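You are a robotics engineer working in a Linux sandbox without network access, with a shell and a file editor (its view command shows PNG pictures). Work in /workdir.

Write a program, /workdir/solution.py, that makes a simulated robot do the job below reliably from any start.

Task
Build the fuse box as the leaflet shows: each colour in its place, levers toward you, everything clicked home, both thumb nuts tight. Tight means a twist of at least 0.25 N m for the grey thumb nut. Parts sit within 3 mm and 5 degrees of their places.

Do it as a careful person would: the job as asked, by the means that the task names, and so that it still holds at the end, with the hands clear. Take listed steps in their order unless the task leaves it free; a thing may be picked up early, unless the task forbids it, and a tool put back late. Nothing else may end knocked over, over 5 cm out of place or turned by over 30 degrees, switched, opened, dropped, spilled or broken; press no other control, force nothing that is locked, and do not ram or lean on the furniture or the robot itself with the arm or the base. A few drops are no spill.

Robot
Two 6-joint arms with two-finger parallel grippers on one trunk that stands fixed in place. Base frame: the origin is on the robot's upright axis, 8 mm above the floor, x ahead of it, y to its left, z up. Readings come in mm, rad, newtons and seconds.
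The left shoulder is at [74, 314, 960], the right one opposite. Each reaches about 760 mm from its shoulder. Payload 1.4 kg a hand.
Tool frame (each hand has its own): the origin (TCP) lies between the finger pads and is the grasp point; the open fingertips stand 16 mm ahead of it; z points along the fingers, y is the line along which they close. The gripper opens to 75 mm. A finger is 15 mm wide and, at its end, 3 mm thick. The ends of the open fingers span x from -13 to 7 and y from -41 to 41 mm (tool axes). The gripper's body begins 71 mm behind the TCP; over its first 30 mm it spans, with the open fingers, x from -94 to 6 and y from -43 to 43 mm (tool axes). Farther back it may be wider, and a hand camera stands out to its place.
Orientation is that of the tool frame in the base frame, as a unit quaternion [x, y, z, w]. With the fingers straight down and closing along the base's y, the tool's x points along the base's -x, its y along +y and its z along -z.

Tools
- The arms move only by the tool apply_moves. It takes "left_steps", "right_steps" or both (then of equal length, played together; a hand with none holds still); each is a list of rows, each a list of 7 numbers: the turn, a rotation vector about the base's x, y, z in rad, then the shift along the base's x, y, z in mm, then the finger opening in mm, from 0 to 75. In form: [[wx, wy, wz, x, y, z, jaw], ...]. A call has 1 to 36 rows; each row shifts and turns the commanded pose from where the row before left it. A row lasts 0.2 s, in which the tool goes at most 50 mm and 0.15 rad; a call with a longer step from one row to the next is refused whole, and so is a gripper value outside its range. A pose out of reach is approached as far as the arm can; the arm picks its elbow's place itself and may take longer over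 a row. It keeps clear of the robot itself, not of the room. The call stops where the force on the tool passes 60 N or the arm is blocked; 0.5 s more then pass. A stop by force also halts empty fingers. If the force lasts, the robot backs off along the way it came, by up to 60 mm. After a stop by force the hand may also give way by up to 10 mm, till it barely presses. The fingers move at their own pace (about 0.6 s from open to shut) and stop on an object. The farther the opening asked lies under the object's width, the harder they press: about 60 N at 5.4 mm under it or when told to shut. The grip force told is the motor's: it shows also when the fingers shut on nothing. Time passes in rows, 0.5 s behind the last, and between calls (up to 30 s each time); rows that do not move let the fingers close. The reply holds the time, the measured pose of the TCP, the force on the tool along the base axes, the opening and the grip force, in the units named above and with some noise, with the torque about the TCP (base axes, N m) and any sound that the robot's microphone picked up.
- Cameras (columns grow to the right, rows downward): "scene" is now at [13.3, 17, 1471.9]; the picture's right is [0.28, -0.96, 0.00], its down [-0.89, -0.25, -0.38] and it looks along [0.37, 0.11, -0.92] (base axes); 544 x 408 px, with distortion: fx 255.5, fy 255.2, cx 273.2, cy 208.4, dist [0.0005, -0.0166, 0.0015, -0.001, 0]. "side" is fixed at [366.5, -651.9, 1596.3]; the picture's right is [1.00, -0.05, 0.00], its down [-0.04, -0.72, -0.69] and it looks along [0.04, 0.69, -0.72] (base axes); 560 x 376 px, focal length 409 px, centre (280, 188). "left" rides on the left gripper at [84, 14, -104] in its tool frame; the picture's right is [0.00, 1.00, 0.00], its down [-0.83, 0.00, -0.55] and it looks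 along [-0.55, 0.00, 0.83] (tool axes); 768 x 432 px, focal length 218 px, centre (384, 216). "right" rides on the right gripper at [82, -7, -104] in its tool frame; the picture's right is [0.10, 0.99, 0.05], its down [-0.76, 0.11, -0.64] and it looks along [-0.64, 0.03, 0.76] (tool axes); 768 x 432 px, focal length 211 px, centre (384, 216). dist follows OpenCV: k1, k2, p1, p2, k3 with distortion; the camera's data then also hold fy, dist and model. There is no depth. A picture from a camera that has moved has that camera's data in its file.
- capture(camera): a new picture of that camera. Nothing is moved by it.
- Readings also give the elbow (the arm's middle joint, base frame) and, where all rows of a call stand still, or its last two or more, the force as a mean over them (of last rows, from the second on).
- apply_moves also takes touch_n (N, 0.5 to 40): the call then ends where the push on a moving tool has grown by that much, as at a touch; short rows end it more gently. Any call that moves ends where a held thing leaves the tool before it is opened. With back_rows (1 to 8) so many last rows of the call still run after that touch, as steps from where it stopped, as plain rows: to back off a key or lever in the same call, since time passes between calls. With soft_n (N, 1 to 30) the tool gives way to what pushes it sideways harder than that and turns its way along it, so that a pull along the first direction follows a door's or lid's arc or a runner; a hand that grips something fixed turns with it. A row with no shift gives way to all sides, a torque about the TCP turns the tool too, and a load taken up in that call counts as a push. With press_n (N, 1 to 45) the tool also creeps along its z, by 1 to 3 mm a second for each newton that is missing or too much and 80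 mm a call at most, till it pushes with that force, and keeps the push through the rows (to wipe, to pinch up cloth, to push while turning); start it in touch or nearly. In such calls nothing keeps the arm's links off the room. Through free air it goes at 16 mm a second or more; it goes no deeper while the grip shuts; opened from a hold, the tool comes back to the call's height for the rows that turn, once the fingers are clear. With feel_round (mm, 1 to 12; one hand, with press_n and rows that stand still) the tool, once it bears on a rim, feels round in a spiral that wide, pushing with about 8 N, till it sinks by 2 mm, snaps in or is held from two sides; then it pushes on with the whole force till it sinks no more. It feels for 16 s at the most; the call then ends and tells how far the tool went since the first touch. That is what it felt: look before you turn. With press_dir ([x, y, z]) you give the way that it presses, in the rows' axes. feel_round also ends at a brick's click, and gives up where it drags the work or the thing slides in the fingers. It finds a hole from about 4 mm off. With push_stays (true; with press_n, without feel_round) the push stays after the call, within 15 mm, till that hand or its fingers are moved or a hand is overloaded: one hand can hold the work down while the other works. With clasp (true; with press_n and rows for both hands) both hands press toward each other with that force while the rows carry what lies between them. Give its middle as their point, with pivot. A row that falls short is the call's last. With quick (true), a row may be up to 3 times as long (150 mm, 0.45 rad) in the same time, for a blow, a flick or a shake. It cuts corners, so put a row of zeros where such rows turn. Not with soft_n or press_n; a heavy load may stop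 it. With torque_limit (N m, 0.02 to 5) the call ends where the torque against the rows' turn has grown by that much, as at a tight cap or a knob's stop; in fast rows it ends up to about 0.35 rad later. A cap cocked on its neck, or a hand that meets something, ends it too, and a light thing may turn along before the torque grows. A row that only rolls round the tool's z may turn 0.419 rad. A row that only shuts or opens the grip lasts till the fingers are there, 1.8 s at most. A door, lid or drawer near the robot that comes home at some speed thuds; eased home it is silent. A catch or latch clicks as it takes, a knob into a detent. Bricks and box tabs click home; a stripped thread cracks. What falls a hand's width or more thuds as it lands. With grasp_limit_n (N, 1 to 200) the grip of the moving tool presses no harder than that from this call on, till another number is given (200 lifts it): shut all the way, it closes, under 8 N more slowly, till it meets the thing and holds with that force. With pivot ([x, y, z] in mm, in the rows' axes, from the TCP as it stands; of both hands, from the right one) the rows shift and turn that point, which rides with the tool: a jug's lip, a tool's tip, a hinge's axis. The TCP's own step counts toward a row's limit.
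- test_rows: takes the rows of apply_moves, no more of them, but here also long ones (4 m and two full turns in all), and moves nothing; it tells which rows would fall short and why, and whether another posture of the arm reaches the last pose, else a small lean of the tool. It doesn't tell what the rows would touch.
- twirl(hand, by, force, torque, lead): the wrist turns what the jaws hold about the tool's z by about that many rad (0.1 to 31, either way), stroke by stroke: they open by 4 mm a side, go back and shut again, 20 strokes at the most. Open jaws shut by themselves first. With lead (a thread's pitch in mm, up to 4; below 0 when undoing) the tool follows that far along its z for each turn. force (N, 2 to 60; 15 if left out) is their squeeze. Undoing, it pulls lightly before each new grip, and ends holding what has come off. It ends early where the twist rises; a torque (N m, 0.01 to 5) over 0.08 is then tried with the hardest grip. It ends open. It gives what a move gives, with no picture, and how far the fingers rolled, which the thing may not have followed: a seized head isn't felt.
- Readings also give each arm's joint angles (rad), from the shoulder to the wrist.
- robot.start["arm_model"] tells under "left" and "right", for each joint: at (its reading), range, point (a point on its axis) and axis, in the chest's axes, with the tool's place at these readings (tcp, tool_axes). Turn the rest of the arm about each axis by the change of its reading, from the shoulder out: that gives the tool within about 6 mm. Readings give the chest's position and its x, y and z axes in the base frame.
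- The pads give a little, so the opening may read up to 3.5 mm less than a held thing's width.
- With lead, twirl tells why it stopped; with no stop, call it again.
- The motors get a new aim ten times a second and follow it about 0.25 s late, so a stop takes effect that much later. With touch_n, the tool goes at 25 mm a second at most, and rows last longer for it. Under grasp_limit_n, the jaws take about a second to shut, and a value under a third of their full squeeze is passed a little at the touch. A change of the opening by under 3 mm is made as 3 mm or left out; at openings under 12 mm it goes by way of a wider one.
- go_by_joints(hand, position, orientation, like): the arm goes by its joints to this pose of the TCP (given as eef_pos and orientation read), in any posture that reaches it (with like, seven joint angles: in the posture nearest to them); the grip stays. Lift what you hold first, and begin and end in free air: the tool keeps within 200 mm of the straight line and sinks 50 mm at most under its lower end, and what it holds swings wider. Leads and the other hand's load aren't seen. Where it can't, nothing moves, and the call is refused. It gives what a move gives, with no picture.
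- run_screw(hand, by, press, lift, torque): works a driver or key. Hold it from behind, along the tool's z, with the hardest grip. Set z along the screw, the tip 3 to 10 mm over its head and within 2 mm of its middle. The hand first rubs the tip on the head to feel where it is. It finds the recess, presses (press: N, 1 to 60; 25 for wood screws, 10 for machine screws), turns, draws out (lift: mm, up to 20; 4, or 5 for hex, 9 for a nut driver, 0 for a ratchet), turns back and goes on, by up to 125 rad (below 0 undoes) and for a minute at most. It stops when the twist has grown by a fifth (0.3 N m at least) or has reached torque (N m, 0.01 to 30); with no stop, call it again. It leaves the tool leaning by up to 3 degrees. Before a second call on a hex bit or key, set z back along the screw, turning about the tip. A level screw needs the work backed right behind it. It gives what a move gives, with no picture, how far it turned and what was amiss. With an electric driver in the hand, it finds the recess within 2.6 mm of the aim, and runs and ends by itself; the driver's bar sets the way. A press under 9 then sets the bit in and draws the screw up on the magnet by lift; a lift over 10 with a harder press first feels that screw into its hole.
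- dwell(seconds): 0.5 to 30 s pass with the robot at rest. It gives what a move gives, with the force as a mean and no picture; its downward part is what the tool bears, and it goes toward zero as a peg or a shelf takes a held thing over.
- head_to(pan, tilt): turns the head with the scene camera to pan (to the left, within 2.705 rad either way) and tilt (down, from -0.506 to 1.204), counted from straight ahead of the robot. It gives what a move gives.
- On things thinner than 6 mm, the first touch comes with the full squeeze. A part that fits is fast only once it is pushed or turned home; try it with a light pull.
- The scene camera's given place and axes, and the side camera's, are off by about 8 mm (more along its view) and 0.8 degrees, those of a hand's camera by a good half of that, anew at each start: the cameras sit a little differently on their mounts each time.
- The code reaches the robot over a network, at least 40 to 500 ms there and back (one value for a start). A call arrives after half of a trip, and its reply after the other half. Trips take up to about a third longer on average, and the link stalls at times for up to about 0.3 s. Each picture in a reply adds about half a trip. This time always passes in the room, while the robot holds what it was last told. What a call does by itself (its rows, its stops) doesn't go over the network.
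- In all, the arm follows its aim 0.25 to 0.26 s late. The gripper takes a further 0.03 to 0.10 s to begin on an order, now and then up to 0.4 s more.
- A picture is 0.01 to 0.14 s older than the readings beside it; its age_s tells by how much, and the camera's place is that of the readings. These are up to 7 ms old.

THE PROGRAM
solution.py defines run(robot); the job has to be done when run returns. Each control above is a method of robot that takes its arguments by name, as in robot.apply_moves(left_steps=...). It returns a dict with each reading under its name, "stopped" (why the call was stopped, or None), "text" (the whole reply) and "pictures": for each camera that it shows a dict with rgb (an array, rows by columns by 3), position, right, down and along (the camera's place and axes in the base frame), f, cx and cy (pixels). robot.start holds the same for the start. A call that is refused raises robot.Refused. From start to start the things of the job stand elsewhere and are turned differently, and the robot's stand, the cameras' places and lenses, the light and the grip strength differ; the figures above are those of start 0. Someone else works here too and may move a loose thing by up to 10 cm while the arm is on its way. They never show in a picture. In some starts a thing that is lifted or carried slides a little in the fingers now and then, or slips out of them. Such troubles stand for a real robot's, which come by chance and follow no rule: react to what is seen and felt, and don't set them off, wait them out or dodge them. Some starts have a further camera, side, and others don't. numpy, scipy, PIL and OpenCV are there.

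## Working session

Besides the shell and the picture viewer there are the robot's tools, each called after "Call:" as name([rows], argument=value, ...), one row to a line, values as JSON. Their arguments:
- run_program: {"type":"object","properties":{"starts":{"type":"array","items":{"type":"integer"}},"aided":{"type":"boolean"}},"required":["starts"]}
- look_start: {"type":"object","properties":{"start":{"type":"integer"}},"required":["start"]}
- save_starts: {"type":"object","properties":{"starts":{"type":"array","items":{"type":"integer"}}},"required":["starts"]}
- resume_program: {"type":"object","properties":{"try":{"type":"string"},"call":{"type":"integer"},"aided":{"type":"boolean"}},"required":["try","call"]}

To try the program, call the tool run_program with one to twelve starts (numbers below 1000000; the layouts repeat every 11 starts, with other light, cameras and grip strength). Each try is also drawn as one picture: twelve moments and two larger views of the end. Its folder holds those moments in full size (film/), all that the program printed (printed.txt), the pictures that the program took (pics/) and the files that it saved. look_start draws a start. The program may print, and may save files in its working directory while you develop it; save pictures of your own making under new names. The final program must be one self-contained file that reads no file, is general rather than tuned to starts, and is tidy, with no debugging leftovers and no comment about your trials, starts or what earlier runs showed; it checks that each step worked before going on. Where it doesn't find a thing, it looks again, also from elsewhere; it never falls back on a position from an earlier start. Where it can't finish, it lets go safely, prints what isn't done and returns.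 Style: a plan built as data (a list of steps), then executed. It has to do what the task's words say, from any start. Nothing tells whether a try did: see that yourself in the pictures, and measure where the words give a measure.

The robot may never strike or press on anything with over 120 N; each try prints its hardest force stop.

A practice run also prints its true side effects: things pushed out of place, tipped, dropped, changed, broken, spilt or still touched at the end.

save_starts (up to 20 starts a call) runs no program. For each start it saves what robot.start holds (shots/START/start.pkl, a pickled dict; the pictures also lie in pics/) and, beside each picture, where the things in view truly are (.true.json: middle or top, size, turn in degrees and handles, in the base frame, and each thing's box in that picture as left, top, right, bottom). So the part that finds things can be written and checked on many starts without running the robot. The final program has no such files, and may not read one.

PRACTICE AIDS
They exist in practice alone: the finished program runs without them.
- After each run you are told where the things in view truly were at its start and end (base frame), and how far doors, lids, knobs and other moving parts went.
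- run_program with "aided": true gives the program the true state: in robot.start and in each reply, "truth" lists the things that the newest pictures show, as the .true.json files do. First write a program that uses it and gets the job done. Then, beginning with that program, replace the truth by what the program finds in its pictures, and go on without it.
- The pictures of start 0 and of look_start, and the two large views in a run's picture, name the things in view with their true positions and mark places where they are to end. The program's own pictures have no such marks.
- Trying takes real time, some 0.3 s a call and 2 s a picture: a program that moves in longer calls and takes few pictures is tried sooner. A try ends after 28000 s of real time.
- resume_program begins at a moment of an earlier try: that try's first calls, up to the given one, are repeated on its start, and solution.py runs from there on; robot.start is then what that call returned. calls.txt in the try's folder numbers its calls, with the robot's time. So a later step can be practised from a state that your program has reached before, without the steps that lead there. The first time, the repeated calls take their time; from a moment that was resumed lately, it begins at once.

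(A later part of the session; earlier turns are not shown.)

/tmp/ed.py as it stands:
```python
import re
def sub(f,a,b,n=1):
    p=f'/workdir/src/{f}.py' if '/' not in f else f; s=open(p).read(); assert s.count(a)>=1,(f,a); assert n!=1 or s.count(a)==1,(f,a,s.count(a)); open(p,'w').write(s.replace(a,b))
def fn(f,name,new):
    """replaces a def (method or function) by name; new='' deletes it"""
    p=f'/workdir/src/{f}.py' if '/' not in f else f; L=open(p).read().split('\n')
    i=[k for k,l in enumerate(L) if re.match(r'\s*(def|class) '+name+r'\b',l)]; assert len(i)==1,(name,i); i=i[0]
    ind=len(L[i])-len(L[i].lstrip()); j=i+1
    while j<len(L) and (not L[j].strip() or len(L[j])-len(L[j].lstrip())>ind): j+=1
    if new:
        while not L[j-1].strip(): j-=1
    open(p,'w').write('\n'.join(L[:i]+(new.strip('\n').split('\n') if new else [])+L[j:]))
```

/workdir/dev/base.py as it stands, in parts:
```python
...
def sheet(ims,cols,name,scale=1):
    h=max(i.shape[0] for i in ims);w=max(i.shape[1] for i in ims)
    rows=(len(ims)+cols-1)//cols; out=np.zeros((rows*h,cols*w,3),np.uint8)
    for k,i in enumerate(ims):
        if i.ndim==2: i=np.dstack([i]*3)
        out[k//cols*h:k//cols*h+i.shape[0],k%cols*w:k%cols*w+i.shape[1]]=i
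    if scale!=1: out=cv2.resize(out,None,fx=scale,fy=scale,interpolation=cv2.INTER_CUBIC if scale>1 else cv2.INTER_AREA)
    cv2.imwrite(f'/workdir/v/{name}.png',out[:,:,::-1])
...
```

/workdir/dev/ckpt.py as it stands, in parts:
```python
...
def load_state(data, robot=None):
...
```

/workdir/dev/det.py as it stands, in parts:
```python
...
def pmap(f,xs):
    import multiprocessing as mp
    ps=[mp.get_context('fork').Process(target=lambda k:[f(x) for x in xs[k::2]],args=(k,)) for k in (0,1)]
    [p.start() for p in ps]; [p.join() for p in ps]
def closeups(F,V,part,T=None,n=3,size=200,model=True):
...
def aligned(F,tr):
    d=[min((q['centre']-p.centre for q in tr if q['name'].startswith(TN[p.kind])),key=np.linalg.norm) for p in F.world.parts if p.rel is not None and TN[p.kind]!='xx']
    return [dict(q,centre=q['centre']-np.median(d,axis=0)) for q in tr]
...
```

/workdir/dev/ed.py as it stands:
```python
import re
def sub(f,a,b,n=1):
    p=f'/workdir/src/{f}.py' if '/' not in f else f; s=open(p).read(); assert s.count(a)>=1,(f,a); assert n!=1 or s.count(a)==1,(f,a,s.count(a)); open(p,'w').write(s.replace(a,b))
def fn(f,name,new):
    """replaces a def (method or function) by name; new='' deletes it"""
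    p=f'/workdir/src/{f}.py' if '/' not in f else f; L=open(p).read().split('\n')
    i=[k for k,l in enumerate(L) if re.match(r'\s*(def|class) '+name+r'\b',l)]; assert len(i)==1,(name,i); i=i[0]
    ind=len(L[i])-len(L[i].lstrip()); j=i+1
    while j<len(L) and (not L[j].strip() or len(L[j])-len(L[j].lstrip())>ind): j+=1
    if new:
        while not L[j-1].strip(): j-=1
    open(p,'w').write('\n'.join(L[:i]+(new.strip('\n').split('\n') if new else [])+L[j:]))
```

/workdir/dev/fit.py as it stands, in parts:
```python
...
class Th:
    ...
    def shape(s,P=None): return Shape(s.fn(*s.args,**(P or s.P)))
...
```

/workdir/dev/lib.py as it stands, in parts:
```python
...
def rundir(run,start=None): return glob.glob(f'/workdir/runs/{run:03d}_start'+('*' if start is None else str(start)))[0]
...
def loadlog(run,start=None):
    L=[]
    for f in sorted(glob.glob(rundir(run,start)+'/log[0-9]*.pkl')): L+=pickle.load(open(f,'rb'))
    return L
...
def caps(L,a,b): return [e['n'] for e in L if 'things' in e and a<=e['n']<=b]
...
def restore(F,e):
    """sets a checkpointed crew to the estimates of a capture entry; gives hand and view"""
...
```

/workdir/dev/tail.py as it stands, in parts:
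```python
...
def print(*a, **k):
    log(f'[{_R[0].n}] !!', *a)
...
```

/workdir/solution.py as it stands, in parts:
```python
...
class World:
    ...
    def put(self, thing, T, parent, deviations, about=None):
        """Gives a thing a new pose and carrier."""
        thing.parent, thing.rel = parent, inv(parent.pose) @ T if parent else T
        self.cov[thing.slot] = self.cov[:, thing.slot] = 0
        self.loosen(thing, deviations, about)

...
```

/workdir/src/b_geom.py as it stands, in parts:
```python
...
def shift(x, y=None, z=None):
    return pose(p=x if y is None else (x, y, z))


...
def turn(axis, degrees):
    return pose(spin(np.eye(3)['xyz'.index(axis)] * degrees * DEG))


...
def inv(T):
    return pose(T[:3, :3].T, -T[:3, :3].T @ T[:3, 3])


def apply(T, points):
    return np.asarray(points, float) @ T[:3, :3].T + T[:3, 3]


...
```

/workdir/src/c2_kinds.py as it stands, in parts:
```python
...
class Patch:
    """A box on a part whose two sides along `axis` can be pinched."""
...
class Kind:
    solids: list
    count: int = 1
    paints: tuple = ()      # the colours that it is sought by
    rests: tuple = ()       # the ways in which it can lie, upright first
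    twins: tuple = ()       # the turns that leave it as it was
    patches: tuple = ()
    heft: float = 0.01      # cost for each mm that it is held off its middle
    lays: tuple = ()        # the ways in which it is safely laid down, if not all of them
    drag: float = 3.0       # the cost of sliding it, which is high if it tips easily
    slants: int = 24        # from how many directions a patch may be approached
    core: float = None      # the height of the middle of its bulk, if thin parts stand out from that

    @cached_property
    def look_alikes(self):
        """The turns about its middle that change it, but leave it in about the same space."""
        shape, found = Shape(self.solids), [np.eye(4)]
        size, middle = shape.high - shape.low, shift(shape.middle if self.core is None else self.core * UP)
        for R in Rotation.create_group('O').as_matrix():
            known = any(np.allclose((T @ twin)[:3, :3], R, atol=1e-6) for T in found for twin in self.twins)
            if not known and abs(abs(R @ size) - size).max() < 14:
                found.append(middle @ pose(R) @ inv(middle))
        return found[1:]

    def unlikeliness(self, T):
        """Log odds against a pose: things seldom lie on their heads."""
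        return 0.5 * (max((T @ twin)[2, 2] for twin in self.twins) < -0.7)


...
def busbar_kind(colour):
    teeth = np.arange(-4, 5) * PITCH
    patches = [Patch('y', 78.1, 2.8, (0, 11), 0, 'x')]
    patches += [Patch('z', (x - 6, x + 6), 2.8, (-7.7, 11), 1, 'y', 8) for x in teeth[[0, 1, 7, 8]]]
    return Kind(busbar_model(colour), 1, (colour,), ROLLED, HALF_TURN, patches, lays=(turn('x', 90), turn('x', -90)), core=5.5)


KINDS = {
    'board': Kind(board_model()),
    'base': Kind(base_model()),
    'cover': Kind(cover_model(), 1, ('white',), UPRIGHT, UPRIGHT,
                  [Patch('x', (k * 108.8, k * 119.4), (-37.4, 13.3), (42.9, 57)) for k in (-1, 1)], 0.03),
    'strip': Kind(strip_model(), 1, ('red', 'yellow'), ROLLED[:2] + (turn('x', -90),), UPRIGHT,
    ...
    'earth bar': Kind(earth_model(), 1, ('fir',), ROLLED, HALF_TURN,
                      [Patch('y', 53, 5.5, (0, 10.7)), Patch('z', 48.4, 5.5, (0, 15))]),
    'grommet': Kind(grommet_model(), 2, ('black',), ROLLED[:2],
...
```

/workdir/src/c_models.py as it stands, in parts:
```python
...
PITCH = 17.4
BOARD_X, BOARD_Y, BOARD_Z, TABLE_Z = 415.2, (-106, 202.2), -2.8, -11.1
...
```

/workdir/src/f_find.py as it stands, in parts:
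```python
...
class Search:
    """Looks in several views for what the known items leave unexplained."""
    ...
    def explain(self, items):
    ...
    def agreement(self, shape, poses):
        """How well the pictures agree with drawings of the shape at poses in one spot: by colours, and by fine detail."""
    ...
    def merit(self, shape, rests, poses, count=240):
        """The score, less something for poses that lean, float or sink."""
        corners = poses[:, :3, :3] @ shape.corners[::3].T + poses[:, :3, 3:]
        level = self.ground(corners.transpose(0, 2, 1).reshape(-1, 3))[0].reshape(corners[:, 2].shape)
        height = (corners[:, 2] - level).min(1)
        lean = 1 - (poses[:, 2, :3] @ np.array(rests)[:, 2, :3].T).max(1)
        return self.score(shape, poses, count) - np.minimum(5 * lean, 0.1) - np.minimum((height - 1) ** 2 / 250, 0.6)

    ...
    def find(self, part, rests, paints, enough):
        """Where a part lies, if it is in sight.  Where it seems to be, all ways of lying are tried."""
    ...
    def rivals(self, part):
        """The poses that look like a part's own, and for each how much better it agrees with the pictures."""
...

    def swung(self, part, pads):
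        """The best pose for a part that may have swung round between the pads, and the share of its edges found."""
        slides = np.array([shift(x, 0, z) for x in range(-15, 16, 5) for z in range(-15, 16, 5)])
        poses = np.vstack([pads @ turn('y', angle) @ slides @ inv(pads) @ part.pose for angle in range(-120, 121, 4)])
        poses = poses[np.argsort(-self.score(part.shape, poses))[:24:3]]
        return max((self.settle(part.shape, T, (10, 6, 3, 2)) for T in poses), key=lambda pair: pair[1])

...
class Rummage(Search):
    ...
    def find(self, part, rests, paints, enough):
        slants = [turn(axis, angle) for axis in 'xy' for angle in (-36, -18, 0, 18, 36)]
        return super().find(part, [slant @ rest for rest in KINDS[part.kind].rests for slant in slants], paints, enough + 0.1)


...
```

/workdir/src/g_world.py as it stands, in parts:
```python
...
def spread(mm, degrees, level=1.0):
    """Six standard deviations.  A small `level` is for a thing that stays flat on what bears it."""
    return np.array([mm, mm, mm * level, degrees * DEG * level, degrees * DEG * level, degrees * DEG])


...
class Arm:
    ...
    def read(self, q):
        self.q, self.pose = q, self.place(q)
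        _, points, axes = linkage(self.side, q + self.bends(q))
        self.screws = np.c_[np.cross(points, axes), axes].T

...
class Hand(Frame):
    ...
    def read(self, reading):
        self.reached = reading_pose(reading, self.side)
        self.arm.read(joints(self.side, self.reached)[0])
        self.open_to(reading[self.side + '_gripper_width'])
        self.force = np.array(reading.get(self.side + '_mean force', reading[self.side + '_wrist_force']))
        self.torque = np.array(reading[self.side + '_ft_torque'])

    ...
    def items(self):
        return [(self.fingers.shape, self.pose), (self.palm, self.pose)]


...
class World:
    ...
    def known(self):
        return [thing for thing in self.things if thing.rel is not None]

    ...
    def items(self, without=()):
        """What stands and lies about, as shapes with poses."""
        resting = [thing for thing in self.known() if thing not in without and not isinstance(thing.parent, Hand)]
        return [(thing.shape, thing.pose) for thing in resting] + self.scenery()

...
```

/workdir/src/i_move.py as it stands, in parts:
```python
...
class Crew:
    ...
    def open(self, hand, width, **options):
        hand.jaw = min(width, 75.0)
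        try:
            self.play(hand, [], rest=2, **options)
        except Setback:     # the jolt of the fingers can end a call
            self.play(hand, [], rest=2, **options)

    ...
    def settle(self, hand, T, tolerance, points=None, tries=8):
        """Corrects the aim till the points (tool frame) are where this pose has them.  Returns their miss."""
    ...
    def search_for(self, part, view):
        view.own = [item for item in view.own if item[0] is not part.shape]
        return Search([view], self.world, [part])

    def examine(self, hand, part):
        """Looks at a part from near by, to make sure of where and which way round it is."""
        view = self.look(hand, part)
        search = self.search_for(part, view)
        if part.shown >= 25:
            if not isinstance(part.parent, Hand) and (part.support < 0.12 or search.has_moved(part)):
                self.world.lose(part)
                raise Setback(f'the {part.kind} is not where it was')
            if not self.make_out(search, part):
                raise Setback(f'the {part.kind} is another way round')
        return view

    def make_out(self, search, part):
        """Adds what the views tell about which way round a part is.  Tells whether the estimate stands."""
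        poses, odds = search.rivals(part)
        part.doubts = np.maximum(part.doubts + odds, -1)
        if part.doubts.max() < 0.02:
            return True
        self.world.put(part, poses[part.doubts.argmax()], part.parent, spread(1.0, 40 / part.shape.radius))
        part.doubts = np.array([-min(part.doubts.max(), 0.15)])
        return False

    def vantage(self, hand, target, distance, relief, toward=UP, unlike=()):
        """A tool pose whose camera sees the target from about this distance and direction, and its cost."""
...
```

View /workdir/v/a.png

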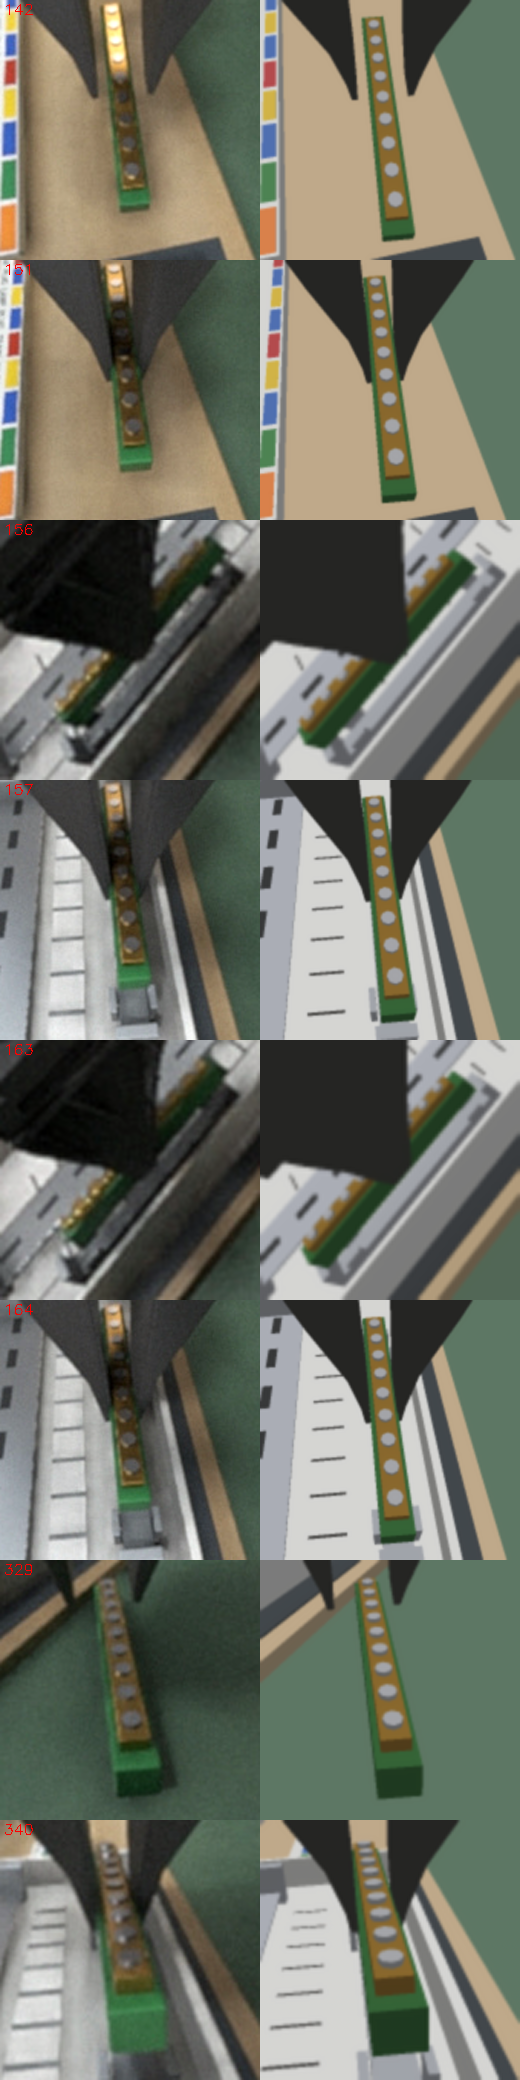

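```bash
cd /workdir && ls -t dev /tmp/*.py | head -40; grep -n "def earth_model" -A10 src/c_models.py; grep -n "def busbar_model" -A8 src/c_models.py; grep -n "def strip_model" -A8 src/c_models.py; sed -n 144,175p dev/lib.py | cut -c1-250
```

```text
/tmp/e.py
/tmp/t.py
/tmp/e4.py
/tmp/e3.py
/tmp/e2.py
/tmp/e1.py
/tmp/t3.py
/tmp/t2.py
/tmp/e5.py
/tmp/t1.py
/tmp/fr.py
/tmp/ed.py
/tmp/a.py
/tmp/u.py
/tmp/b.py
/tmp/cal.py
/tmp/find.py

dev:
det.py
lib.py
ckpt.py
stray3.py
st_43.pkl
st_37.pkl
st_52.pkl
st_41.pkl
st_39.pkl
st_33.pkl
st_36.pkl
st_42.pkl
st_38.pkl
st_34.pkl
st_35.pkl
stray2.py
gauge.py
stray.py
sv
riv3.py
riv2.py
88:def earth_model():
89-    screws = [drum(x, 0, 2.6, (14.8, 16.3), 'zinc', 8) for x in np.arange(-4, 5) * 10.65]
90-    return [block(53.1, 5.6, (0, 10.7), 'fir'), block(48.3, 3.9, (10.7, 14.8), 'bronze')] + screws
91-
92-
93-def grommet_model():
94-    flanges = [block(17.1, (k * 2.6, k * 5.6), (0, 16.2), 'black') for k in (-1, 1)]
95-    return [block(13.6, 2.6, (0, 16.1), 'black')] + flanges
96-
97-
98-def strip_model():
83:def busbar_model(colour):
84-    teeth = [block((x - 2.8, x + 2.8), 0.7, (-7.7, 0), 'copper') for x in np.arange(-4, 5) * PITCH]
85-    return [block(78.1, 2.8, (0, 11), colour)] + teeth
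86-
87-
88-def earth_model():
89-    screws = [drum(x, 0, 2.6, (14.8, 16.3), 'zinc', 8) for x in np.arange(-4, 5) * 10.65]
90-    return [block(53.1, 5.6, (0, 10.7), 'fir'), block(48.3, 3.9, (10.7, 14.8), 'bronze')] + screws
91-
98:def strip_model():
99-    fields = [(-5.5, -3.5, 'ink')] + [(i - 3.5, i - 2.5, colour) for i, colour in enumerate(ROW)]
100-    return [block(95.7, 7.7, (0, 9.8), 'white')] + [
101-        decal((a * PITCH + 1.1, b * PITCH - 1.1), (0.9, 6.5), 9.8, colour) for a, b, colour in fields]
102-
103-
104-def nut_model():
105-    return [drum(0, 0, 13, (5.9, 17), 'slate'), drum(0, 0, 8.1, (0, 5.9), 'slate', 12),
106-            drum(0, 0, 2.75, (-0.06, 17.06), 'hole', 8)]
def restore(F,e):
    """sets a checkpointed crew to the estimates of a capture entry; gives hand and view"""
    W=F.world; h=W.hands[e['kw']['camera']]
    v=View(decode(e['r']['pictures'][h.side])); v.develop(h.gain,h.palette); v.pose=e['cam']
    for s,(T,w) in e['hands'].items():
        H=W.hands[s]; H.open_to(w); H.rel=inv(H.arm.pose)@T
    for t,(k,T,n,u,_) in zip(W.known(),e['things']):
        assert t.kind==k; t.rel=inv(t.parent.pose)@T if t.parent else T; t.shown,t.support=n,u
    v.own=W.moving_items()
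    return h,v
def relook(run,st,a,b,F=None,out=None):
    """replays the captures after checkpoint a"""
    F=F or ck(run,st,a); W=F.world
    class R:
        def capture(s,camera): return dict(pictures={camera:decode(s.e['r']['pictures'][camera])})
    F.robot=R()
    for e in loadlog(run,st):
        if not a<e['n']<=b: continue
        if e['name']!='capture':
            for h in F.hands: h.read(e['r'])
        else:
            F.robot.e=e; h=W.hands[e['kw']['camera']]; t=time.time(); F.look(h)
            print(e['n'],h.side[0],'board %d %.2f->%.2f base %.2f->%.2f'%(W.board.shown,e['things'][0][3],W.board.support,e['things'][1][3],W.base.support),'short %.1f'%h.arm.errors[12],h.rel[:3,3].round(1),'%.1fs'%(time.time()-t),out(F) if out else 
    return F
```

```bash
cd /workdir && cat dev/riv3.py | cut -c1-250; ls dev/riv*; head -c 2500 dev/riv2.py; ls runs/026_start34 | head -30
```

```text
import collections
O=pickle.load(open('/tmp/rivA.pkl','rb'))+pickle.load(open('/tmp/rivB.pkl','rb'))
O=[C for C in O if len(C['c'])>1 and C['c'][0]['mask'].sum()>60]
def pic(C,ks=(0,),size=110):
    up=lambda a:np.ascontiguousarray(cv2.resize(np.clip(a.astype(float),0,255).astype(np.uint8),None,fx=size/max(a.shape[:2]),fy=size/max(a.shape[:2]),interpolation=cv2.INTER_CUBIC)[::-1,::-1])
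    def pad(a): o=np.zeros((size,size,3),np.uint8); o[:a.shape[0],:a.shape[1]]=a[:size,:size]; return o
    im=pad(up(C['rgb'])); cv2.putText(im,'%d/%d'%C['tag'][1:3],(1,10),0,.4,(255,255,0),1)
    return [im]+[pad(up(C['c'][k]['drawn'])) for k in ks]
SKIP={(35,844),(36,1612),(42,1126),(52,995),(33,977),(33,984)}
def right(C):
    if C['kind']=='nut' and not C['held']: return int(np.argmax([c['T'][2,2] for c in C['c']]))
    if C['kind']=='blue busbar' and C['tag'][1]==38: return int(np.argmin([c['T'][:3,2]@C['c'][0]['T'][:3,2] for c in C['c']]))
    return 0
def report(score,n=5):
    R=collections.defaultdict(list)
    for C in O:
        if C['tag'][1:3] in SKIP: continue
        w=np.array(score(C)); k=right(C); R[C['kind'].split()[-1] if C['kind'] not in ROW else 'breaker',C['held']].append((np.delete(w,k).max()-w[k],*C['tag'][1:3]))
    for k,v in sorted(R.items()):
        v.sort(); a=np.array([x[0] for x in v]); print('%-8s%d n%3d med %.2f p80 %.2f bad %d'%(k[0],k[1],len(v),np.median(a),np.percentile(a,80),(a>0).sum()),' '.join('%.2f@%d/%d'%x for x in v[-n:]))
def gains(C,c,both=False):
    known=C['known'].astype(float); o=c['odds'].astype(float)
    own=o.max(0) if both else np.where(c['rise']>.7,o[1],o[0])
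    if not both: own=np.where(c['paint']==PAINT['slate'],o.max(0),own)
    g=np.where(np.isin(c['paint'],FICKLE),np.maximum(2.5-known,0),own-known)
    return np.clip(g/2.5,-1,1)
def base_score(C,both=False,k=.3):
    ev=np.array([gains(C,c,both)[c['mask']].sum() for c in C['c']]); area=max(c['mask'].sum()+20 for c in C['c'])
    ev+=max(.3*area-ev.max(),0)
    return np.log(np.maximum(ev,1)*(np.array([c['sup'] for c in C['c']])+k))
def band(im,a,b):
    x=np.log(im.astype(np.float32)+25)@HUE_AXES
    return cv2.GaussianBlur(x,(0,0),a)-cv2.GaussianBlur(x,(0,0),b)
def ncc(C,a=.8,b=2.5,grow=2):
    U=cv2.dilate(np.any([c['mask'] for c in C['c']],0).astype(np.uint8),np.ones((2*grow+1,)*2))>0
    s=band(C['rgb'],a,b)[U].ravel(); out=[]
    for c in C['c']:
        d=band(c['drawn'],a,b)[U].ravel(); out.append(d@s/np.sqrt((d@d)*(s@s)+1e-9))
    return np.array(out)
def lin(C):
    ev=np.array([gains(C,c)[c['mask']].sum() for c in C['c']]); area=max(c['mask'].sum()+20 for c in C['c'])
    return ev/area
def sup(C): return np.array([c['sup'] for c in C['c']])
dev/riv.py
dev/riv2.py
dev/riv3.py
"""cached rival cases for trying scores offline"""
exec(open('/workdir/dev/riv.py').read())
def case(F,p,v,tag):
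    S=F.search_for(p,v); got=[]; orig=S.settle
    def spy(shape,T,*a):
        r=orig(shape,T,*a); got.append(r); return r
    S.settle=spy; S.rivals(p)
    if not v.shows(p.centre): return None
    (u0,v0),(u1,v1)=win=v.window([(p.shape,T) for T,_ in got],4)
    C=dict(tag=tag,kind=p.kind,held=isinstance(p.parent,Hand),rgb=v.rgb[v0:v1,u0:u1].astype(np.float16),known=S.known[0][v0:v1,u0:u1].astype(np.float16),c=[],
           dist=np.linalg.norm(v.pose[:3,3]-p.centre),shown=p.shown)
    code=S.codes[0][v0:v1,u0:u1]
    C['back']=Drawing(v,S.items+v.own,win,fine=2).rgb.astype(np.uint8)
    for T,sup in got:
        d=Drawing(v,[(p.shape,T)]+S.items+v.own,win,fine=1); paint=d.paint[d.face]
        d2=Drawing(v,[(p.shape,T)]+S.items+v.own,win,fine=2); E=Edges(d2,0,2)
        w=E.misses(T,.7)[1] if len(E.points) else np.zeros(0)
        C['c'].append(dict(T=T,sup=sup,w=w.astype(np.float16),paint=paint.astype(np.uint8),rise=d.rise[d.face].astype(np.float16),mask=d.mask(0),drawn=d2.rgb.astype(np.uint8),
                           odds=np.stack([S.odds[0][paint,k,code] for k in (0,1)]).astype(np.float16)))
    return C
def collect(runs,kinds):
    out=[]
    for run,st in runs:
        L=loadlog(run,st); D={e['n']:e for e in L}
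        tr=[(int(m[1]),m[2],m[3]) for l in open(rundir(run,st)+'/trace.txt') if (m:=re.match(r'\[(\d+)\] (!! )?(.*)',l))]
        for (n,bad,l),nxt in zip(tr,tr[1:]):
            m=re.match(r'(.*) (pick|drag|hand_over) c',l)
            if bad or not m or m[1] not in kinds: continue
            if nxt[1] and m[1]!='nut': continue
            cs=caps(L,n,nxt[0]-1)
            if not cs: continue
            for c in (sorted({cs[0],cs[-1]}|set(cs[1:3] if len(cs)>4 else []))):
                try: F=ck(run,st,n-1 if c!=cs[-1] or nxt[1] else nxt[0]-1); h,v=restore(F,D[c])
                except Exception as x: continue
                ps=[p for p in F.world.known() if p.kind==m[1]]
                if not ps: continue
                p=min(ps,key=lambda p:np.linalg.norm(p.centre-h.pose[:3,3]))
                try: C=case(F,p,v,(run,st,c,bool(nxt[1])))
                except Exception as x: print(run,st,c,repr(x)); continue
                if C: out.append(C)
    return out
calls.txt
ck0041_pick.bin
ck0041_survey.bin
ck0057_fit.bin
ck0080_pick.bin
ck0096_lay.bin
ck0098_lay.bin
ck0107_pick.bin
ck0118_fit.bin
ck0140_pick.bin
ck0151_fit.bin
ck0306_lay.bin
ck0317_pick.bin
ck0327_pick.bin
ck0338_fit.bin
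ck0360_pick.bin
ck0372_pick.bin
ck0389_lay.bin
ck0401_pick.bin
ck0417_lay.bin
ck0434_pick.bin
ck0447_fit.bin
ck0478_pick.bin
ck0491_fit.bin
ck0520_pick.bin
ck0531_fit.bin
ck0567_pick.bin
ck0578_fit.bin
ck0617_pick.bin
ck0631_fit.bin
```

```bash
cd /workdir && python3 - <<'E'
exec(open('dev/ed.py').read())
sub('c2_kinds',"""    core: float = None      # the height of the middle of its bulk, if thin parts stand out from that
""","""    core: float = None      # the height of the middle of its bulk, if thin parts stand out from that
    period: float = None    # the spacing of features that repeat along it
""")
sub('c2_kinds','''        """The turns about its middle that change it, but leave it in about the same space."""''','''        """The turns and shifts that change it, but leave it in about the same space."""''')
sub('c2_kinds',"""        return found[1:]
""","""        return found[1:] + [shift(k * self.period, 0, 0) for k in (-1, 1) if self.period]
""")
sub('c2_kinds',"""lays=(turn('x', 90), turn('x', -90)), core=5.5)""","""lays=(turn('x', 90), turn('x', -90)),
                core=5.5, period=PITCH)""")
sub('c2_kinds',"""Patch('z', 48.4, 5.5, (0, 15))]),""","""Patch('z', 48.4, 5.5, (0, 15))], period=SCREW_PITCH),""")
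sub('c_models',"""np.arange(-4, 5) * 10.65]""","""np.arange(-4, 5) * SCREW_PITCH]""")
E
grep -n "PITCH" src/c_models.py | head -4
cat > /tmp/p1.py <<'E'
import re
def one(rs):
    run,st=rs; out=[]
    L=loadlog(run,st); D={e['n']:e for e in L}
    tr=[(int(m[1]),m[2],m[3]) for l in open(rundir(run,st)+'/trace.txt') if (m:=re.match(r'\[(\d+)\] (!! )?(.*)',l))]
    for (n,bad,l),nxt in zip(tr,tr[1:]):
        m=re.match(r'(.*) (pick|drag|hand_over) c',l)
        if bad or not m or 'bar' not in m[1]: continue
        cs=caps(L,n,nxt[0]-1)
        if not cs: continue
        for c in sorted({cs[0],cs[-1]}):
            try: F=ck(run,st,n-1 if c!=cs[-1] or nxt[1] else nxt[0]-1); h,v=restore(F,D[c])
            except Exception as x: continue
            ps=[p for p in F.world.known() if p.kind==m[1]]
            if not ps: continue
            p=ps[0]; P,o=F.search_for(p,v).rivals(p)
            d=[round(float((inv(p.pose)@T)[0,3])) for T in P[-2:]]
            out.append('%s %d_%d/%d %s%s n%d s%.2f turn %.2f shift %s %s'%(m[1][:7],run,st,c,m[2][0],'H' if isinstance(p.parent,Hand) else '-',p.shown,p.support,o[:-2].max(),o[-2:].round(2).tolist(),d))
    return '\n'.join(out)
pmap(one,[(26,s) for s in (34,35,36,38,39,42,52)]+[(25,s) for s in (33,37,41,43)])
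E
```

```text
18:PITCH = 17.4
57:        solids += [decal((x - 0.63, x + 0.63), (k * 24.8, k * 40.9), 7.1, 'ink') for x in np.arange(-3.5, 5) * PITCH]
78:    return housing(17, 'black', PITCH / 2) + [
84:    teeth = [block((x - 2.8, x + 2.8), 0.7, (-7.7, 0), 'copper') for x in np.arange(-4, 5) * PITCH]
```

```bash
cd /workdir && sed -i 's/^PITCH = 17.4$/PITCH, SCREW_PITCH = 17.4, 10.65        # of the devices on the rail, and of the screws on the earth bar/' src/c_models.py && time ./q "$(cat /tmp/p1.py)" 2>&1 | cut -c1-100
```

```text
real	0m16.364s
user	0m29.749s
sys	0m1.030s
```

```bash
cd /workdir && grep -n "def pmap" -A6 dev/*.py | cut -c1-200; sed -i 's/^pmap(one,\(.*\))$/print("\\n".join(pmap(one,\1)))/' /tmp/p1.py; ./q "$(cat /tmp/p1.py)" 2>&1 | cut -c1-100
```

```text
dev/det.py:23:def pmap(f,xs):
dev/det.py-24-    import multiprocessing as mp
dev/det.py-25-    ps=[mp.get_context('fork').Process(target=lambda k:[f(x) for x in xs[k::2]],args=(k,)) for k in (0,1)]
dev/det.py-26-    [p.start() for p in ps]; [p.join() for p in ps]
dev/det.py-27-def closeups(F,V,part,T=None,n=3,size=200,model=True):
dev/det.py-28-    W=F.world; T=part.pose if T is None else T; c=apply(T,part.shape.middle); U=[]; ims=[]
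dev/det.py-29-    for v in V:
Traceback (most recent call last):
  File "/workdir/dev/q.py", line 1, in <module>
    exec(open('/workdir/dev/lib.py').read()); exec(sys.argv[1])
                                              ~~~~^^^^^^^^^^^^^
  File "<string>", line 20, in <module>
TypeError: can only join an iterable
```

```bash
cd /workdir && sed -i 's/^print("\\n".join(pmap(one,\(.*\))))$/pmap(one,\1)/; s/    return .\\n..join(out)/    print("\\n".join(out),flush=True)/' /tmp/p1.py; ./q "$(cat /tmp/p1.py)" 2>&1 | cut -c1-100
```

```text
earth b 26_35/170 p- n334 s0.25 turn -0.77 shift [-0.54, -0.53] [-6, 10]
earth b 26_35/179 pH n285 s0.23 turn -1.00 shift [-0.52, -0.4] [-10, 10]
brown b 26_35/716 p- n175 s0.42 turn -0.20 shift [-0.45, -0.28] [-17, 15]
brown b 26_35/730 pH n133 s0.43 turn -0.20 shift [-0.5, -0.31] [-17, 15]
blue bu 26_35/756 p- n213 s0.38 turn -0.66 shift [-0.29, -0.59] [-15, 19]
blue bu 26_35/768 pH n198 s0.31 turn -0.34 shift [-0.24, -0.48] [-16, 19]
blue bu 26_35/781 p- n251 s0.23 turn -0.49 shift [-0.04, -0.12] [-18, 18]
blue bu 26_35/791 pH n301 s0.19 turn -0.39 shift [-0.02, -0.09] [-18, 18]
blue bu 26_35/793 hH n290 s0.23 turn -0.58 shift [0.04, -0.08] [-18, 18]
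blue bu 26_35/809 hH n200 s0.26 turn -0.55 shift [0.01, -0.12] [-18, 18]
earth b 26_34/142 p- n293 s0.24 turn -0.69 shift [-0.12, 0.28] [-11, 10]
earth b 26_34/151 pH n325 s0.20 turn -0.75 shift [-0.16, 0.32] [-11, 10]
earth b 26_34/319 p- n284 s0.10 turn -0.56 shift [0.16, -0.09] [-9, 12]
earth b 26_34/329 p- n293 s0.28 turn -0.91 shift [-0.41, -0.42] [-9, 6]
earth b 26_34/338 pH n276 s0.19 turn -0.81 shift [-0.26, -0.25] [-8, 10]
brown b 26_34/963 d- n229 s0.32 turn -0.24 shift [-0.17, 0.33] [-18, 17]
brown b 26_34/970 d- n224 s0.33 turn -0.56 shift [-0.24, 0.44] [-18, 18]
brown b 26_34/973 d- n287 s0.44 turn -0.27 shift [-0.06, 0.13] [-18, 18]
brown b 26_34/980 d- n280 s0.47 turn -0.64 shift [-0.06, 0.18] [-18, 18]
brown b 26_34/983 d- n150 s0.30 turn -0.13 shift [-0.36, 0.75] [-18, 17]
brown b 26_34/991 d- n186 s0.37 turn -0.80 shift [-0.42, -0.03] [-18, 18]
brown b 26_34/994 d- n289 s0.21 turn -0.84 shift [-0.36, -0.2] [-17, 18]
brown b 26_34/1001 d- n261 s0.22 turn -0.87 shift [-0.38, -0.22] [-17, 18]
brown b 26_34/1003 p- n279 s0.11 turn -0.51 shift [0.01, -0.01] [-22, 14]
brown b 26_34/1014 p- n285 s0.17 turn -0.75 shift [0.01, -0.03] [-18, 17]
brown b 26_34/1026 pH n293 s0.20 turn -0.45 shift [-0.11, -0.09] [-18, 18]
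brown b 26_34/1028 hH n298 s0.45 turn -0.77 shift [0.03, -0.12] [-18, 18]
brown b 26_34/1043 hH n230 s0.50 turn -0.86 shift [-0.09, -0.18] [-18, 18]
blue bu 26_34/1075 p- n168 s0.26 turn -0.60 shift [-0.38, -0.46] [-20, 16]
blue bu 26_34/1085 pH n144 s0.35 turn -0.48 shift [-0.37, -0.52] [-19, 17]
earth b 26_38/108 p- n225 s0.28 turn -0.86 shift [-0.36, -0.25] [-10, 10]
earth b 26_38/117 pH n244 s0.24 turn -0.92 shift [-0.47, -0.33] [-10, 10]
brown b 26_38/872 d- n226 s0.48 turn -0.54 shift [-0.25, -0.01] [-17, 17]
brown b 26_38/879 d- n223 s0.46 turn -0.49 shift [-0.15, 0.03] [-17, 16]
brown b 26_38/882 d- n151 s0.49 turn -0.61 shift [-0.57, -0.37] [-18, 15]
brown b 26_38/890 d- n170 s0.44 turn -0.62 shift [-0.55, -0.35] [-17, 16]
brown b 26_38/892 p- n158 s0.26 turn -0.42 shift [-0.57, -0.38] [-18, 13]
brown b 26_38/901 pH n143 s0.15 turn -0.21 shift [-0.48, -0.3] [-19, 13]
brown b 26_38/903 hH n140 s0.31 turn -0.28 shift [-0.23, -0.06] [-18, 17]
brown b 26_38/919 hH n136 s0.34 turn -0.38 shift [-0.35, -0.17] [-15, 17]
blue bu 26_38/944 p- n115 s0.42 turn 0.40 shift [-0.19, -0.46] [-17, 23]
blue bu 26_38/955 pH n115 s0.15 turn 0.26 shift [-0.19, -0.41] [-18, 18]
earth b 26_36/115 p- n274 s0.18 turn -0.21 shift [-0.32, -0.24] [-11, 10]
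earth b 26_36/124 pH n258 s0.13 turn -0.26 shift [-0.4, -0.19] [-10, 10]
earth b 26_36/126 hH n253 s0.19 turn -0.57 shift [-0.36, -0.38] [-10, 10]
earth b 26_36/142 hH n220 s0.27 turn -0.64 shift [-0.36, -0.34] [-11, 11]
brown b 26_36/917 p- n84 s0.40 turn -0.01 shift [-0.75, -0.13] [-17, 13]
brown b 26_36/925 pH n72 s0.37 turn -0.13 shift [-0.67, -0.28] [-17, 17]
blue bu 26_36/1027 d- n189 s0.38 turn -0.69 shift [-0.49, -0.69] [-16, 18]
blue bu 26_36/1036 d- n180 s0.35 turn -0.71 shift [-0.48, -0.71] [-14, 19]
blue bu 26_36/1040 d- n250 s0.55 turn -0.64 shift [-0.09, -0.08] [-17, 17]
blue bu 26_36/1047 d- n266 s0.50 turn -0.21 shift [-0.08, -0.09] [-17, 17]
blue bu 26_36/1050 d- n154 s0.50 turn -0.39 shift [-0.48, -0.29] [-17, 16]
blue bu 26_36/1058 d- n168 s0.48 turn -0.56 shift [-0.58, -0.42] [-17, 16]
blue bu 26_36/1060 p- n138 s0.36 turn -0.50 shift [-0.63, -0.51] [-19, 15]
blue bu 26_36/1074 pH n148 s0.18 turn -0.29 shift [-0.4, -0.17] [-17, 17]
blue bu 26_36/1076 hH n149 s0.30 turn -0.30 shift [-0.35, 0.02] [-21, 15]
blue bu 26_36/1093 hH n148 s0.34 turn -0.47 shift [-0.38, -0.25] [-17, 15]
earth b 26_39/427 p- n312 s0.36 turn -0.78 shift [-0.39, -0.34] [-11, 11]
earth b 26_39/439 pH n323 s0.29 turn -0.69 shift [-0.41, -0.4] [-14, 9]
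brown b 26_39/1104 p- n151 s0.58 turn -0.43 shift [-0.52, -0.62] [-15, 17]
brown b 26_39/1113 pH n142 s0.42 turn -0.24 shift [-0.46, -0.67] [-15, 17]
blue bu 26_39/1178 p- n199 s0.38 turn -0.49 shift [-0.16, -0.06] [-14, 17]
blue bu 26_39/1188 pH n173 s0.44 turn -0.42 shift [-0.11, 0.02] [-17, 17]
earth b 26_42/137 p- n283 s0.34 turn -0.88 shift [-0.4, -0.41] [-9, 10]
earth b 26_42/146 pH n284 s0.31 turn -0.81 shift [-0.49, -0.47] [-9, 10]
brown b 26_42/689 p- n225 s0.41 turn -0.48 shift [-0.16, -0.11] [-17, 17]
brown b 26_42/706 pH n230 s0.26 turn -0.30 shift [-0.1, -0.05] [-17, 17]
brown b 26_42/721 p- n279 s0.22 turn -0.76 shift [-0.12, -0.12] [-17, 16]
brown b 26_42/736 pH n328 s0.14 turn -0.53 shift [-0.04, -0.06] [-17, 16]
brown b 26_42/738 hH n325 s0.34 turn -0.46 shift [-0.04, -0.14] [-17, 17]
brown b 26_42/753 hH n229 s0.38 turn -0.58 shift [-0.01, -0.12] [-17, 17]
blue bu 26_42/802 d- n253 s0.25 turn -0.25 shift [-0.11, -0.1] [-17, 17]
blue bu 26_42/810 d- n265 s0.24 turn -0.20 shift [-0.11, -0.1] [-17, 17]
blue bu 26_42/813 d- n258 s0.29 turn -0.30 shift [-0.01, -0.0] [-17, 17]
blue bu 26_42/821 d- n244 s0.30 turn -0.33 shift [0.01, -0.0] [-16, 18]
blue bu 26_42/824 d- n276 s0.33 turn -0.46 shift [-0.04, -0.04] [-18, 16]
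blue bu 26_42/831 d- n269 s0.35 turn -0.41 shift [-0.06, -0.04] [-17, 17]
blue bu 26_42/834 d- n124 s0.27 turn -0.46 shift [-0.66, -0.46] [-18, 16]
blue bu 26_42/842 d- n130 s0.30 turn -0.47 shift [-0.74, -0.57] [-19, 15]
blue bu 26_42/844 p- n133 s0.27 turn -0.32 shift [-0.1, -0.46] [-15, 19]
blue bu 26_42/855 pH n123 s0.16 turn -0.18 shift [-0.04, -0.44] [-16, 19]
blue bu 26_42/870 p- n176 s0.30 turn -0.62 shift [-0.54, -0.24] [-18, 16]
blue bu 26_42/882 pH n189 s0.21 turn -0.43 shift [-0.39, -0.0] [-17, 17]
blue bu 26_42/895 p- n180 s0.26 turn -0.53 shift [-0.15, -0.49] [-16, 18]
blue bu 26_42/905 pH n186 s0.24 turn -0.44 shift [-0.0, -0.39] [-16, 19]
blue bu 26_42/907 hH n189 s0.19 turn -0.20 shift [-0.03, -0.39] [-16, 17]
blue bu 26_42/923 hH n157 s0.18 turn -0.30 shift [-0.45, -0.35] [-16, 18]
earth b 26_52/118 p- n202 s0.37 turn -0.55 shift [-0.45, -0.43] [-12, 8]
earth b 26_52/130 pH n162 s0.31 turn -0.73 shift [-0.31, -0.38] [-9, 11]
earth b 26_52/132 hH n165 s0.30 turn -0.41 shift [-0.55, -0.22] [-8, 14]
earth b 26_52/147 hH n145 s0.38 turn -0.80 shift [-0.38, -0.29] [-11, 8]
brown b 26_52/645 p- n172 s0.56 turn -0.28 shift [-0.31, -0.45] [-15, 18]
brown b 26_52/658 pH n120 s0.45 turn -0.24 shift [-0.37, -0.56] [-13, 17]
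blue bu 26_52/686 p- n125 s0.43 turn -0.59 shift [-0.41, -0.63] [-16, 17]
blue bu 26_52/697 pH n120 s0.39 turn -0.37 shift [-0.25, -0.54] [-16, 17]
earth b 25_37/116 p- n241 s0.30 turn -0.64 shift [0.25, -0.23] [-11, 10]
earth b 25_37/126 p- n267 s0.31 turn -0.65 shift [-0.42, -0.34] [-11, 9]
earth b 25_37/135 pH n272 s0.26 turn -0.81 shift [-0.47, -0.46] [-12, 11]
brown b 25_37/827 p- n166 s0.55 turn -0.23 shift [-0.25, -0.32] [-15, 14]
brown b 25_37/837 pH n131 s0.64 turn -0.27 shift [-0.08, -0.22] [-17, 16]
blue bu 25_37/863 p- n59 s0.37 turn -0.67 shift [-0.63, -0.27] [-14, 16]
blue bu 25_37/873 pH n35 s0.54 turn -0.60 shift [-0.41, -0.81] [-14, 16]
earth b 25_33/185 p- n304 s0.25 turn -0.43 shift [-0.25, -0.1] [-12, 9]
earth b 25_33/199 pH n315 s0.26 turn -0.52 shift [-0.41, -0.29] [-13, 9]
earth b 25_33/201 hH n304 s0.30 turn -0.31 shift [-0.17, -0.06] [-12, 9]
earth b 25_33/220 hH n212 s0.39 turn -0.74 shift [-0.34, -0.35] [-12, 10]
brown b 25_33/800 p- n101 s0.14 turn 0.43 shift [-0.13, -0.21] [-18, 19]
brown b 25_33/810 p- n148 s0.50 turn -0.88 shift [-0.66, -0.56] [-19, 16]
brown b 25_33/823 pH n167 s0.53 turn -0.64 shift [-0.43, -0.23] [-18, 17]
brown b 25_33/825 hH n169 s0.30 turn -0.35 shift [-0.49, -0.15] [-18, 17]
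brown b 25_33/846 hH n132 s0.39 turn -0.73 shift [-0.48, -0.51] [-19, 15]
blue bu 25_33/878 d- n134 s0.28 turn -0.18 shift [-0.3, -0.35] [-16, 19]
blue bu 25_33/885 d- n173 s0.20 turn 0.03 shift [-0.18, -0.37] [-16, 19]
blue bu 25_33/887 p- n182 s0.27 turn -0.37 shift [-0.4, -0.42] [-15, 19]
blue bu 25_33/900 pH n186 s0.25 turn -0.25 shift [-0.31, -0.41] [-17, 18]
blue bu 25_33/914 p- n158 s0.24 turn -0.40 shift [-0.47, -0.15] [-20, 15]
blue bu 25_33/924 pH n152 s0.24 turn -0.26 shift [-0.4, 0.0] [-18, 17]
blue bu 25_33/926 hH n153 s0.23 turn -0.16 shift [-0.43, 0.0] [-20, 17]
blue bu 25_33/943 hH n137 s0.23 turn -0.19 shift [-0.29, -0.23] [-16, 18]
earth b 25_43/121 p- n278 s0.33 turn -0.78 shift [-0.44, -0.45] [-10, 11]
earth b 25_43/132 pH n298 s0.28 turn -0.87 shift [-0.44, -0.42] [-12, 11]
earth b 25_41/118 p- n191 s0.32 turn -0.54 shift [-0.34, -0.42] [-11, 11]
earth b 25_41/128 pH n147 s0.25 turn -0.48 shift [-0.21, -0.36] [-12, 9]
earth b 25_41/130 hH n135 s0.24 turn -0.30 shift [-0.42, -0.18] [-11, 11]
earth b 25_41/147 hH n135 s0.35 turn -0.74 shift [-0.36, -0.27] [-4, 13]
```

```bash
cd /workdir && python3 - <<'E'
exec(open('dev/ed.py').read())
sub('c2_kinds','''        """The turns and shifts that change it, but leave it in about the same space."""''','''        """The turns about its middle that change it, but leave it in about the same space."""''')
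sub('c2_kinds',"""        return found[1:] + [shift(k * self.period, 0, 0) for k in (-1, 1) if self.period]
""","""        return found[1:]
""")
sub('f_find',"""    def swung(self, part, pads):""",'''    def out_of_step(self, part):
        """A better pose for a part, if the features that repeat along it have been matched one place off."""
        if period := KINDS[part.kind].period:
            poses, worth = zip(*(self.settle(part.shape, part.pose @ shift(k * period, 0, 0)) for k in (0, -1, 1)))
            best = np.argmax(self.agreement(part.shape, np.array(poses)) + worth + [0.1, 0, 0])
            return poses[best] if best else None

    def swung(self, part, pads):''')
fn('i_move','make_out','''    def make_out(self, search, part):
        """Adds what the views tell about how a part lies.  Tells whether the estimate stands."""
        poses, odds = search.rivals(part)
        part.doubts = np.maximum(part.doubts + odds, -1)
        if part.doubts.max() > 0.02:
            T, part.doubts = poses[part.doubts.argmax()], np.array([-min(part.doubts.max(), 0.15)])
        elif (T := search.out_of_step(part)) is None:
            return True
        self.world.put(part, T, part.parent, spread(1.0, 40 / part.shape.radius))
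        return False
''')
sub('i_move',"is another way round","is not as it seemed")
E
grep -n "def make_out" -B3 -A14 src/i_move.py; cat dev/det.py | sed -n 1,22p | cut -c1-240;  ./q "pmap(detect,['26_34','25_37'])" 2>&1 | cut -c1-200
```

```text
199-                raise Setback(f'the {part.kind} is not as it seemed')
200-        return view
201-
202:    def make_out(self, search, part):
203-        """Adds what the views tell about how a part lies.  Tells whether the estimate stands."""
204-        poses, odds = search.rivals(part)
205-        part.doubts = np.maximum(part.doubts + odds, -1)
206-        if part.doubts.max() > 0.02:
207-            T, part.doubts = poses[part.doubts.argmax()], np.array([-min(part.doubts.max(), 0.15)])
208-        elif (T := search.out_of_step(part)) is None:
209-            return True
210-        self.world.put(part, T, part.parent, spread(1.0, 40 / part.shape.radius))
211-        return False
212-
213-    def vantage(self, hand, target, distance, relief, toward=UP, unlike=()):
214-        """A tool pose whose camera sees the target from about this distance and direction, and its cost."""
215-        turns = np.array([turn('x', side) @ turn('y', -pitch) @ turn('z', roll) for side in (-50, -25, 0, 25, 50)
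216-                          for pitch in range(-15, 61, 15) for roll in range(-105, 106, 30)])
TN={'cover':'fuse box cover','red':'twenty','blue':'sixteen','yellow':'ten amp','green':'two amp','orange':'night','switch':'residual','blue busbar':'blue comb','brown busbar':'brown comb','earth bar':'green earth','grommet':'cable grommet'
def sv(a):
    D=load_state(open(f'/workdir/dev/sv/{a}.bin','rb').read()) if 0 else None
    class U(pickle.Unpickler):
        def persistent_load(s,i): return globals().get(i)
    D=U(io.BytesIO(zlib.decompress(open(f'/workdir/dev/sv/{a}.bin','rb').read()))).load(); W=D['world']; upgrade(W)
    for t in W.things: t.shape=Shape(KINDS[t.kind].solids,W.scale)
    for v in D['views']:
        v.rgb=v.rgb.astype(np.float32); v.palette=np.array([v.palette[i] if n in GROUND else c for i,(n,c) in enumerate(PAINTS.items())],np.float32)
    F=Fitter.__new__(Fitter); F.world=W; F.hands=list(W.hands.values()); F.fitted={}; F.snaps=0
    return F,D['views'],D['truth'] or truth(int(a.split('_')[1]))
def svs(): return sorted((os.path.basename(f)[:-4] for f in glob.glob('/workdir/dev/sv/*_*.bin')),key=lambda a:tuple(map(int,a.split('_')))[::-1])
def judge(part,tr):
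    if part.rel is None: return 'MISSING'
    d=sorted([(np.linalg.norm((q['centre']-part.centre)[:2]),q['tilt']) for q in tr if q['name'].startswith(TN[part.kind])]+[(999,0)])[0]
    tilt=np.degrees(np.arccos(np.clip(part.pose[2,2],-1,1)))
    if part.kind=='grommet' and tilt>135: tilt=180-tilt
    return f'd{d[0]:.0f} tilt{tilt:.0f}/{d[1]:.0f}' if 15<d[0]<999 or abs(tilt-d[1])>10 else ''
def detect(a):
    F,V,tr=sv(a); t=time.time(); F.spot(Search(V,F.world),F.world.parts); tr=aligned(F,tr)
    print(a,f'{time.time()-t:.0f}s',[(p.kind,judge(p,tr)) for p in F.world.parts if judge(p,tr)],flush=True)
    open(f'/workdir/dev/sv/{a}.ck','wb').write(dump_state(F))
25_37 55s [] []
26_34 69s [('brown busbar', 'd25 tilt91/90')] ['blue 0.09/0.26', 'blue 0.09/0.25', 'yellow 0.04/0.27', 'brown busbar -1.28/0.04']
```

```bash
cd /workdir && cat > /tmp/p2.py <<'E'
F,V,tr=sv('26_34'); W=F.world; S=Search(V,W)
F2=load_state(open('/workdir/dev/sv/26_34.ck','rb').read())
for p,q in zip(W.parts,F2.world.parts):
    if q.kind!='brown busbar': W.put(p,q.pose,W.board,spread(1,1))
    else: b=p; print('ck',fmt(inv(W.board.pose)@q.pose))
S.explain(W.items()); k=KINDS[b.kind]
T=S.find(b,k.rests,k.paints,.45); print('found',fmt(inv(W.board.pose)@T),S.merit(b.shape,k.rests,T[None]),S.settle(b.shape,T)[1])
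W.put(b,T,W.board,spread(1,1)); P,o=S.rivals(b); print(o,[fmt(inv(W.board.pose)@U) for U in P], S.out_of_step(b))
print([ (apply(inv(W.board.pose),np.array(t['centre'])).round(),t['tilt']) for t in aligned(F2,tr) if 'comb' in t['name']], BOARD_Y,W.scale)
ims=closeups(F,V,b,n=4,size=260); sheet(ims,4)
E
./q "$(cat /tmp/p2.py)" 2>&1 | cut -c1-400
```

```text
ck [-166.4, 199.1, -11.8] [-91.2, -4.0, 5.9]
Traceback (most recent call last):
  File "/workdir/dev/q.py", line 1, in <module>
    exec(open('/workdir/dev/lib.py').read()); exec(sys.argv[1])
                                              ~~~~^^^^^^^^^^^^^
  File "<string>", line 7, in <module>
ValueError: matmul: Input operand 1 does not have enough dimensions (has 0, gufunc core with signature (n?,k),(k,m?)->(n?,m?) requires 1)
```

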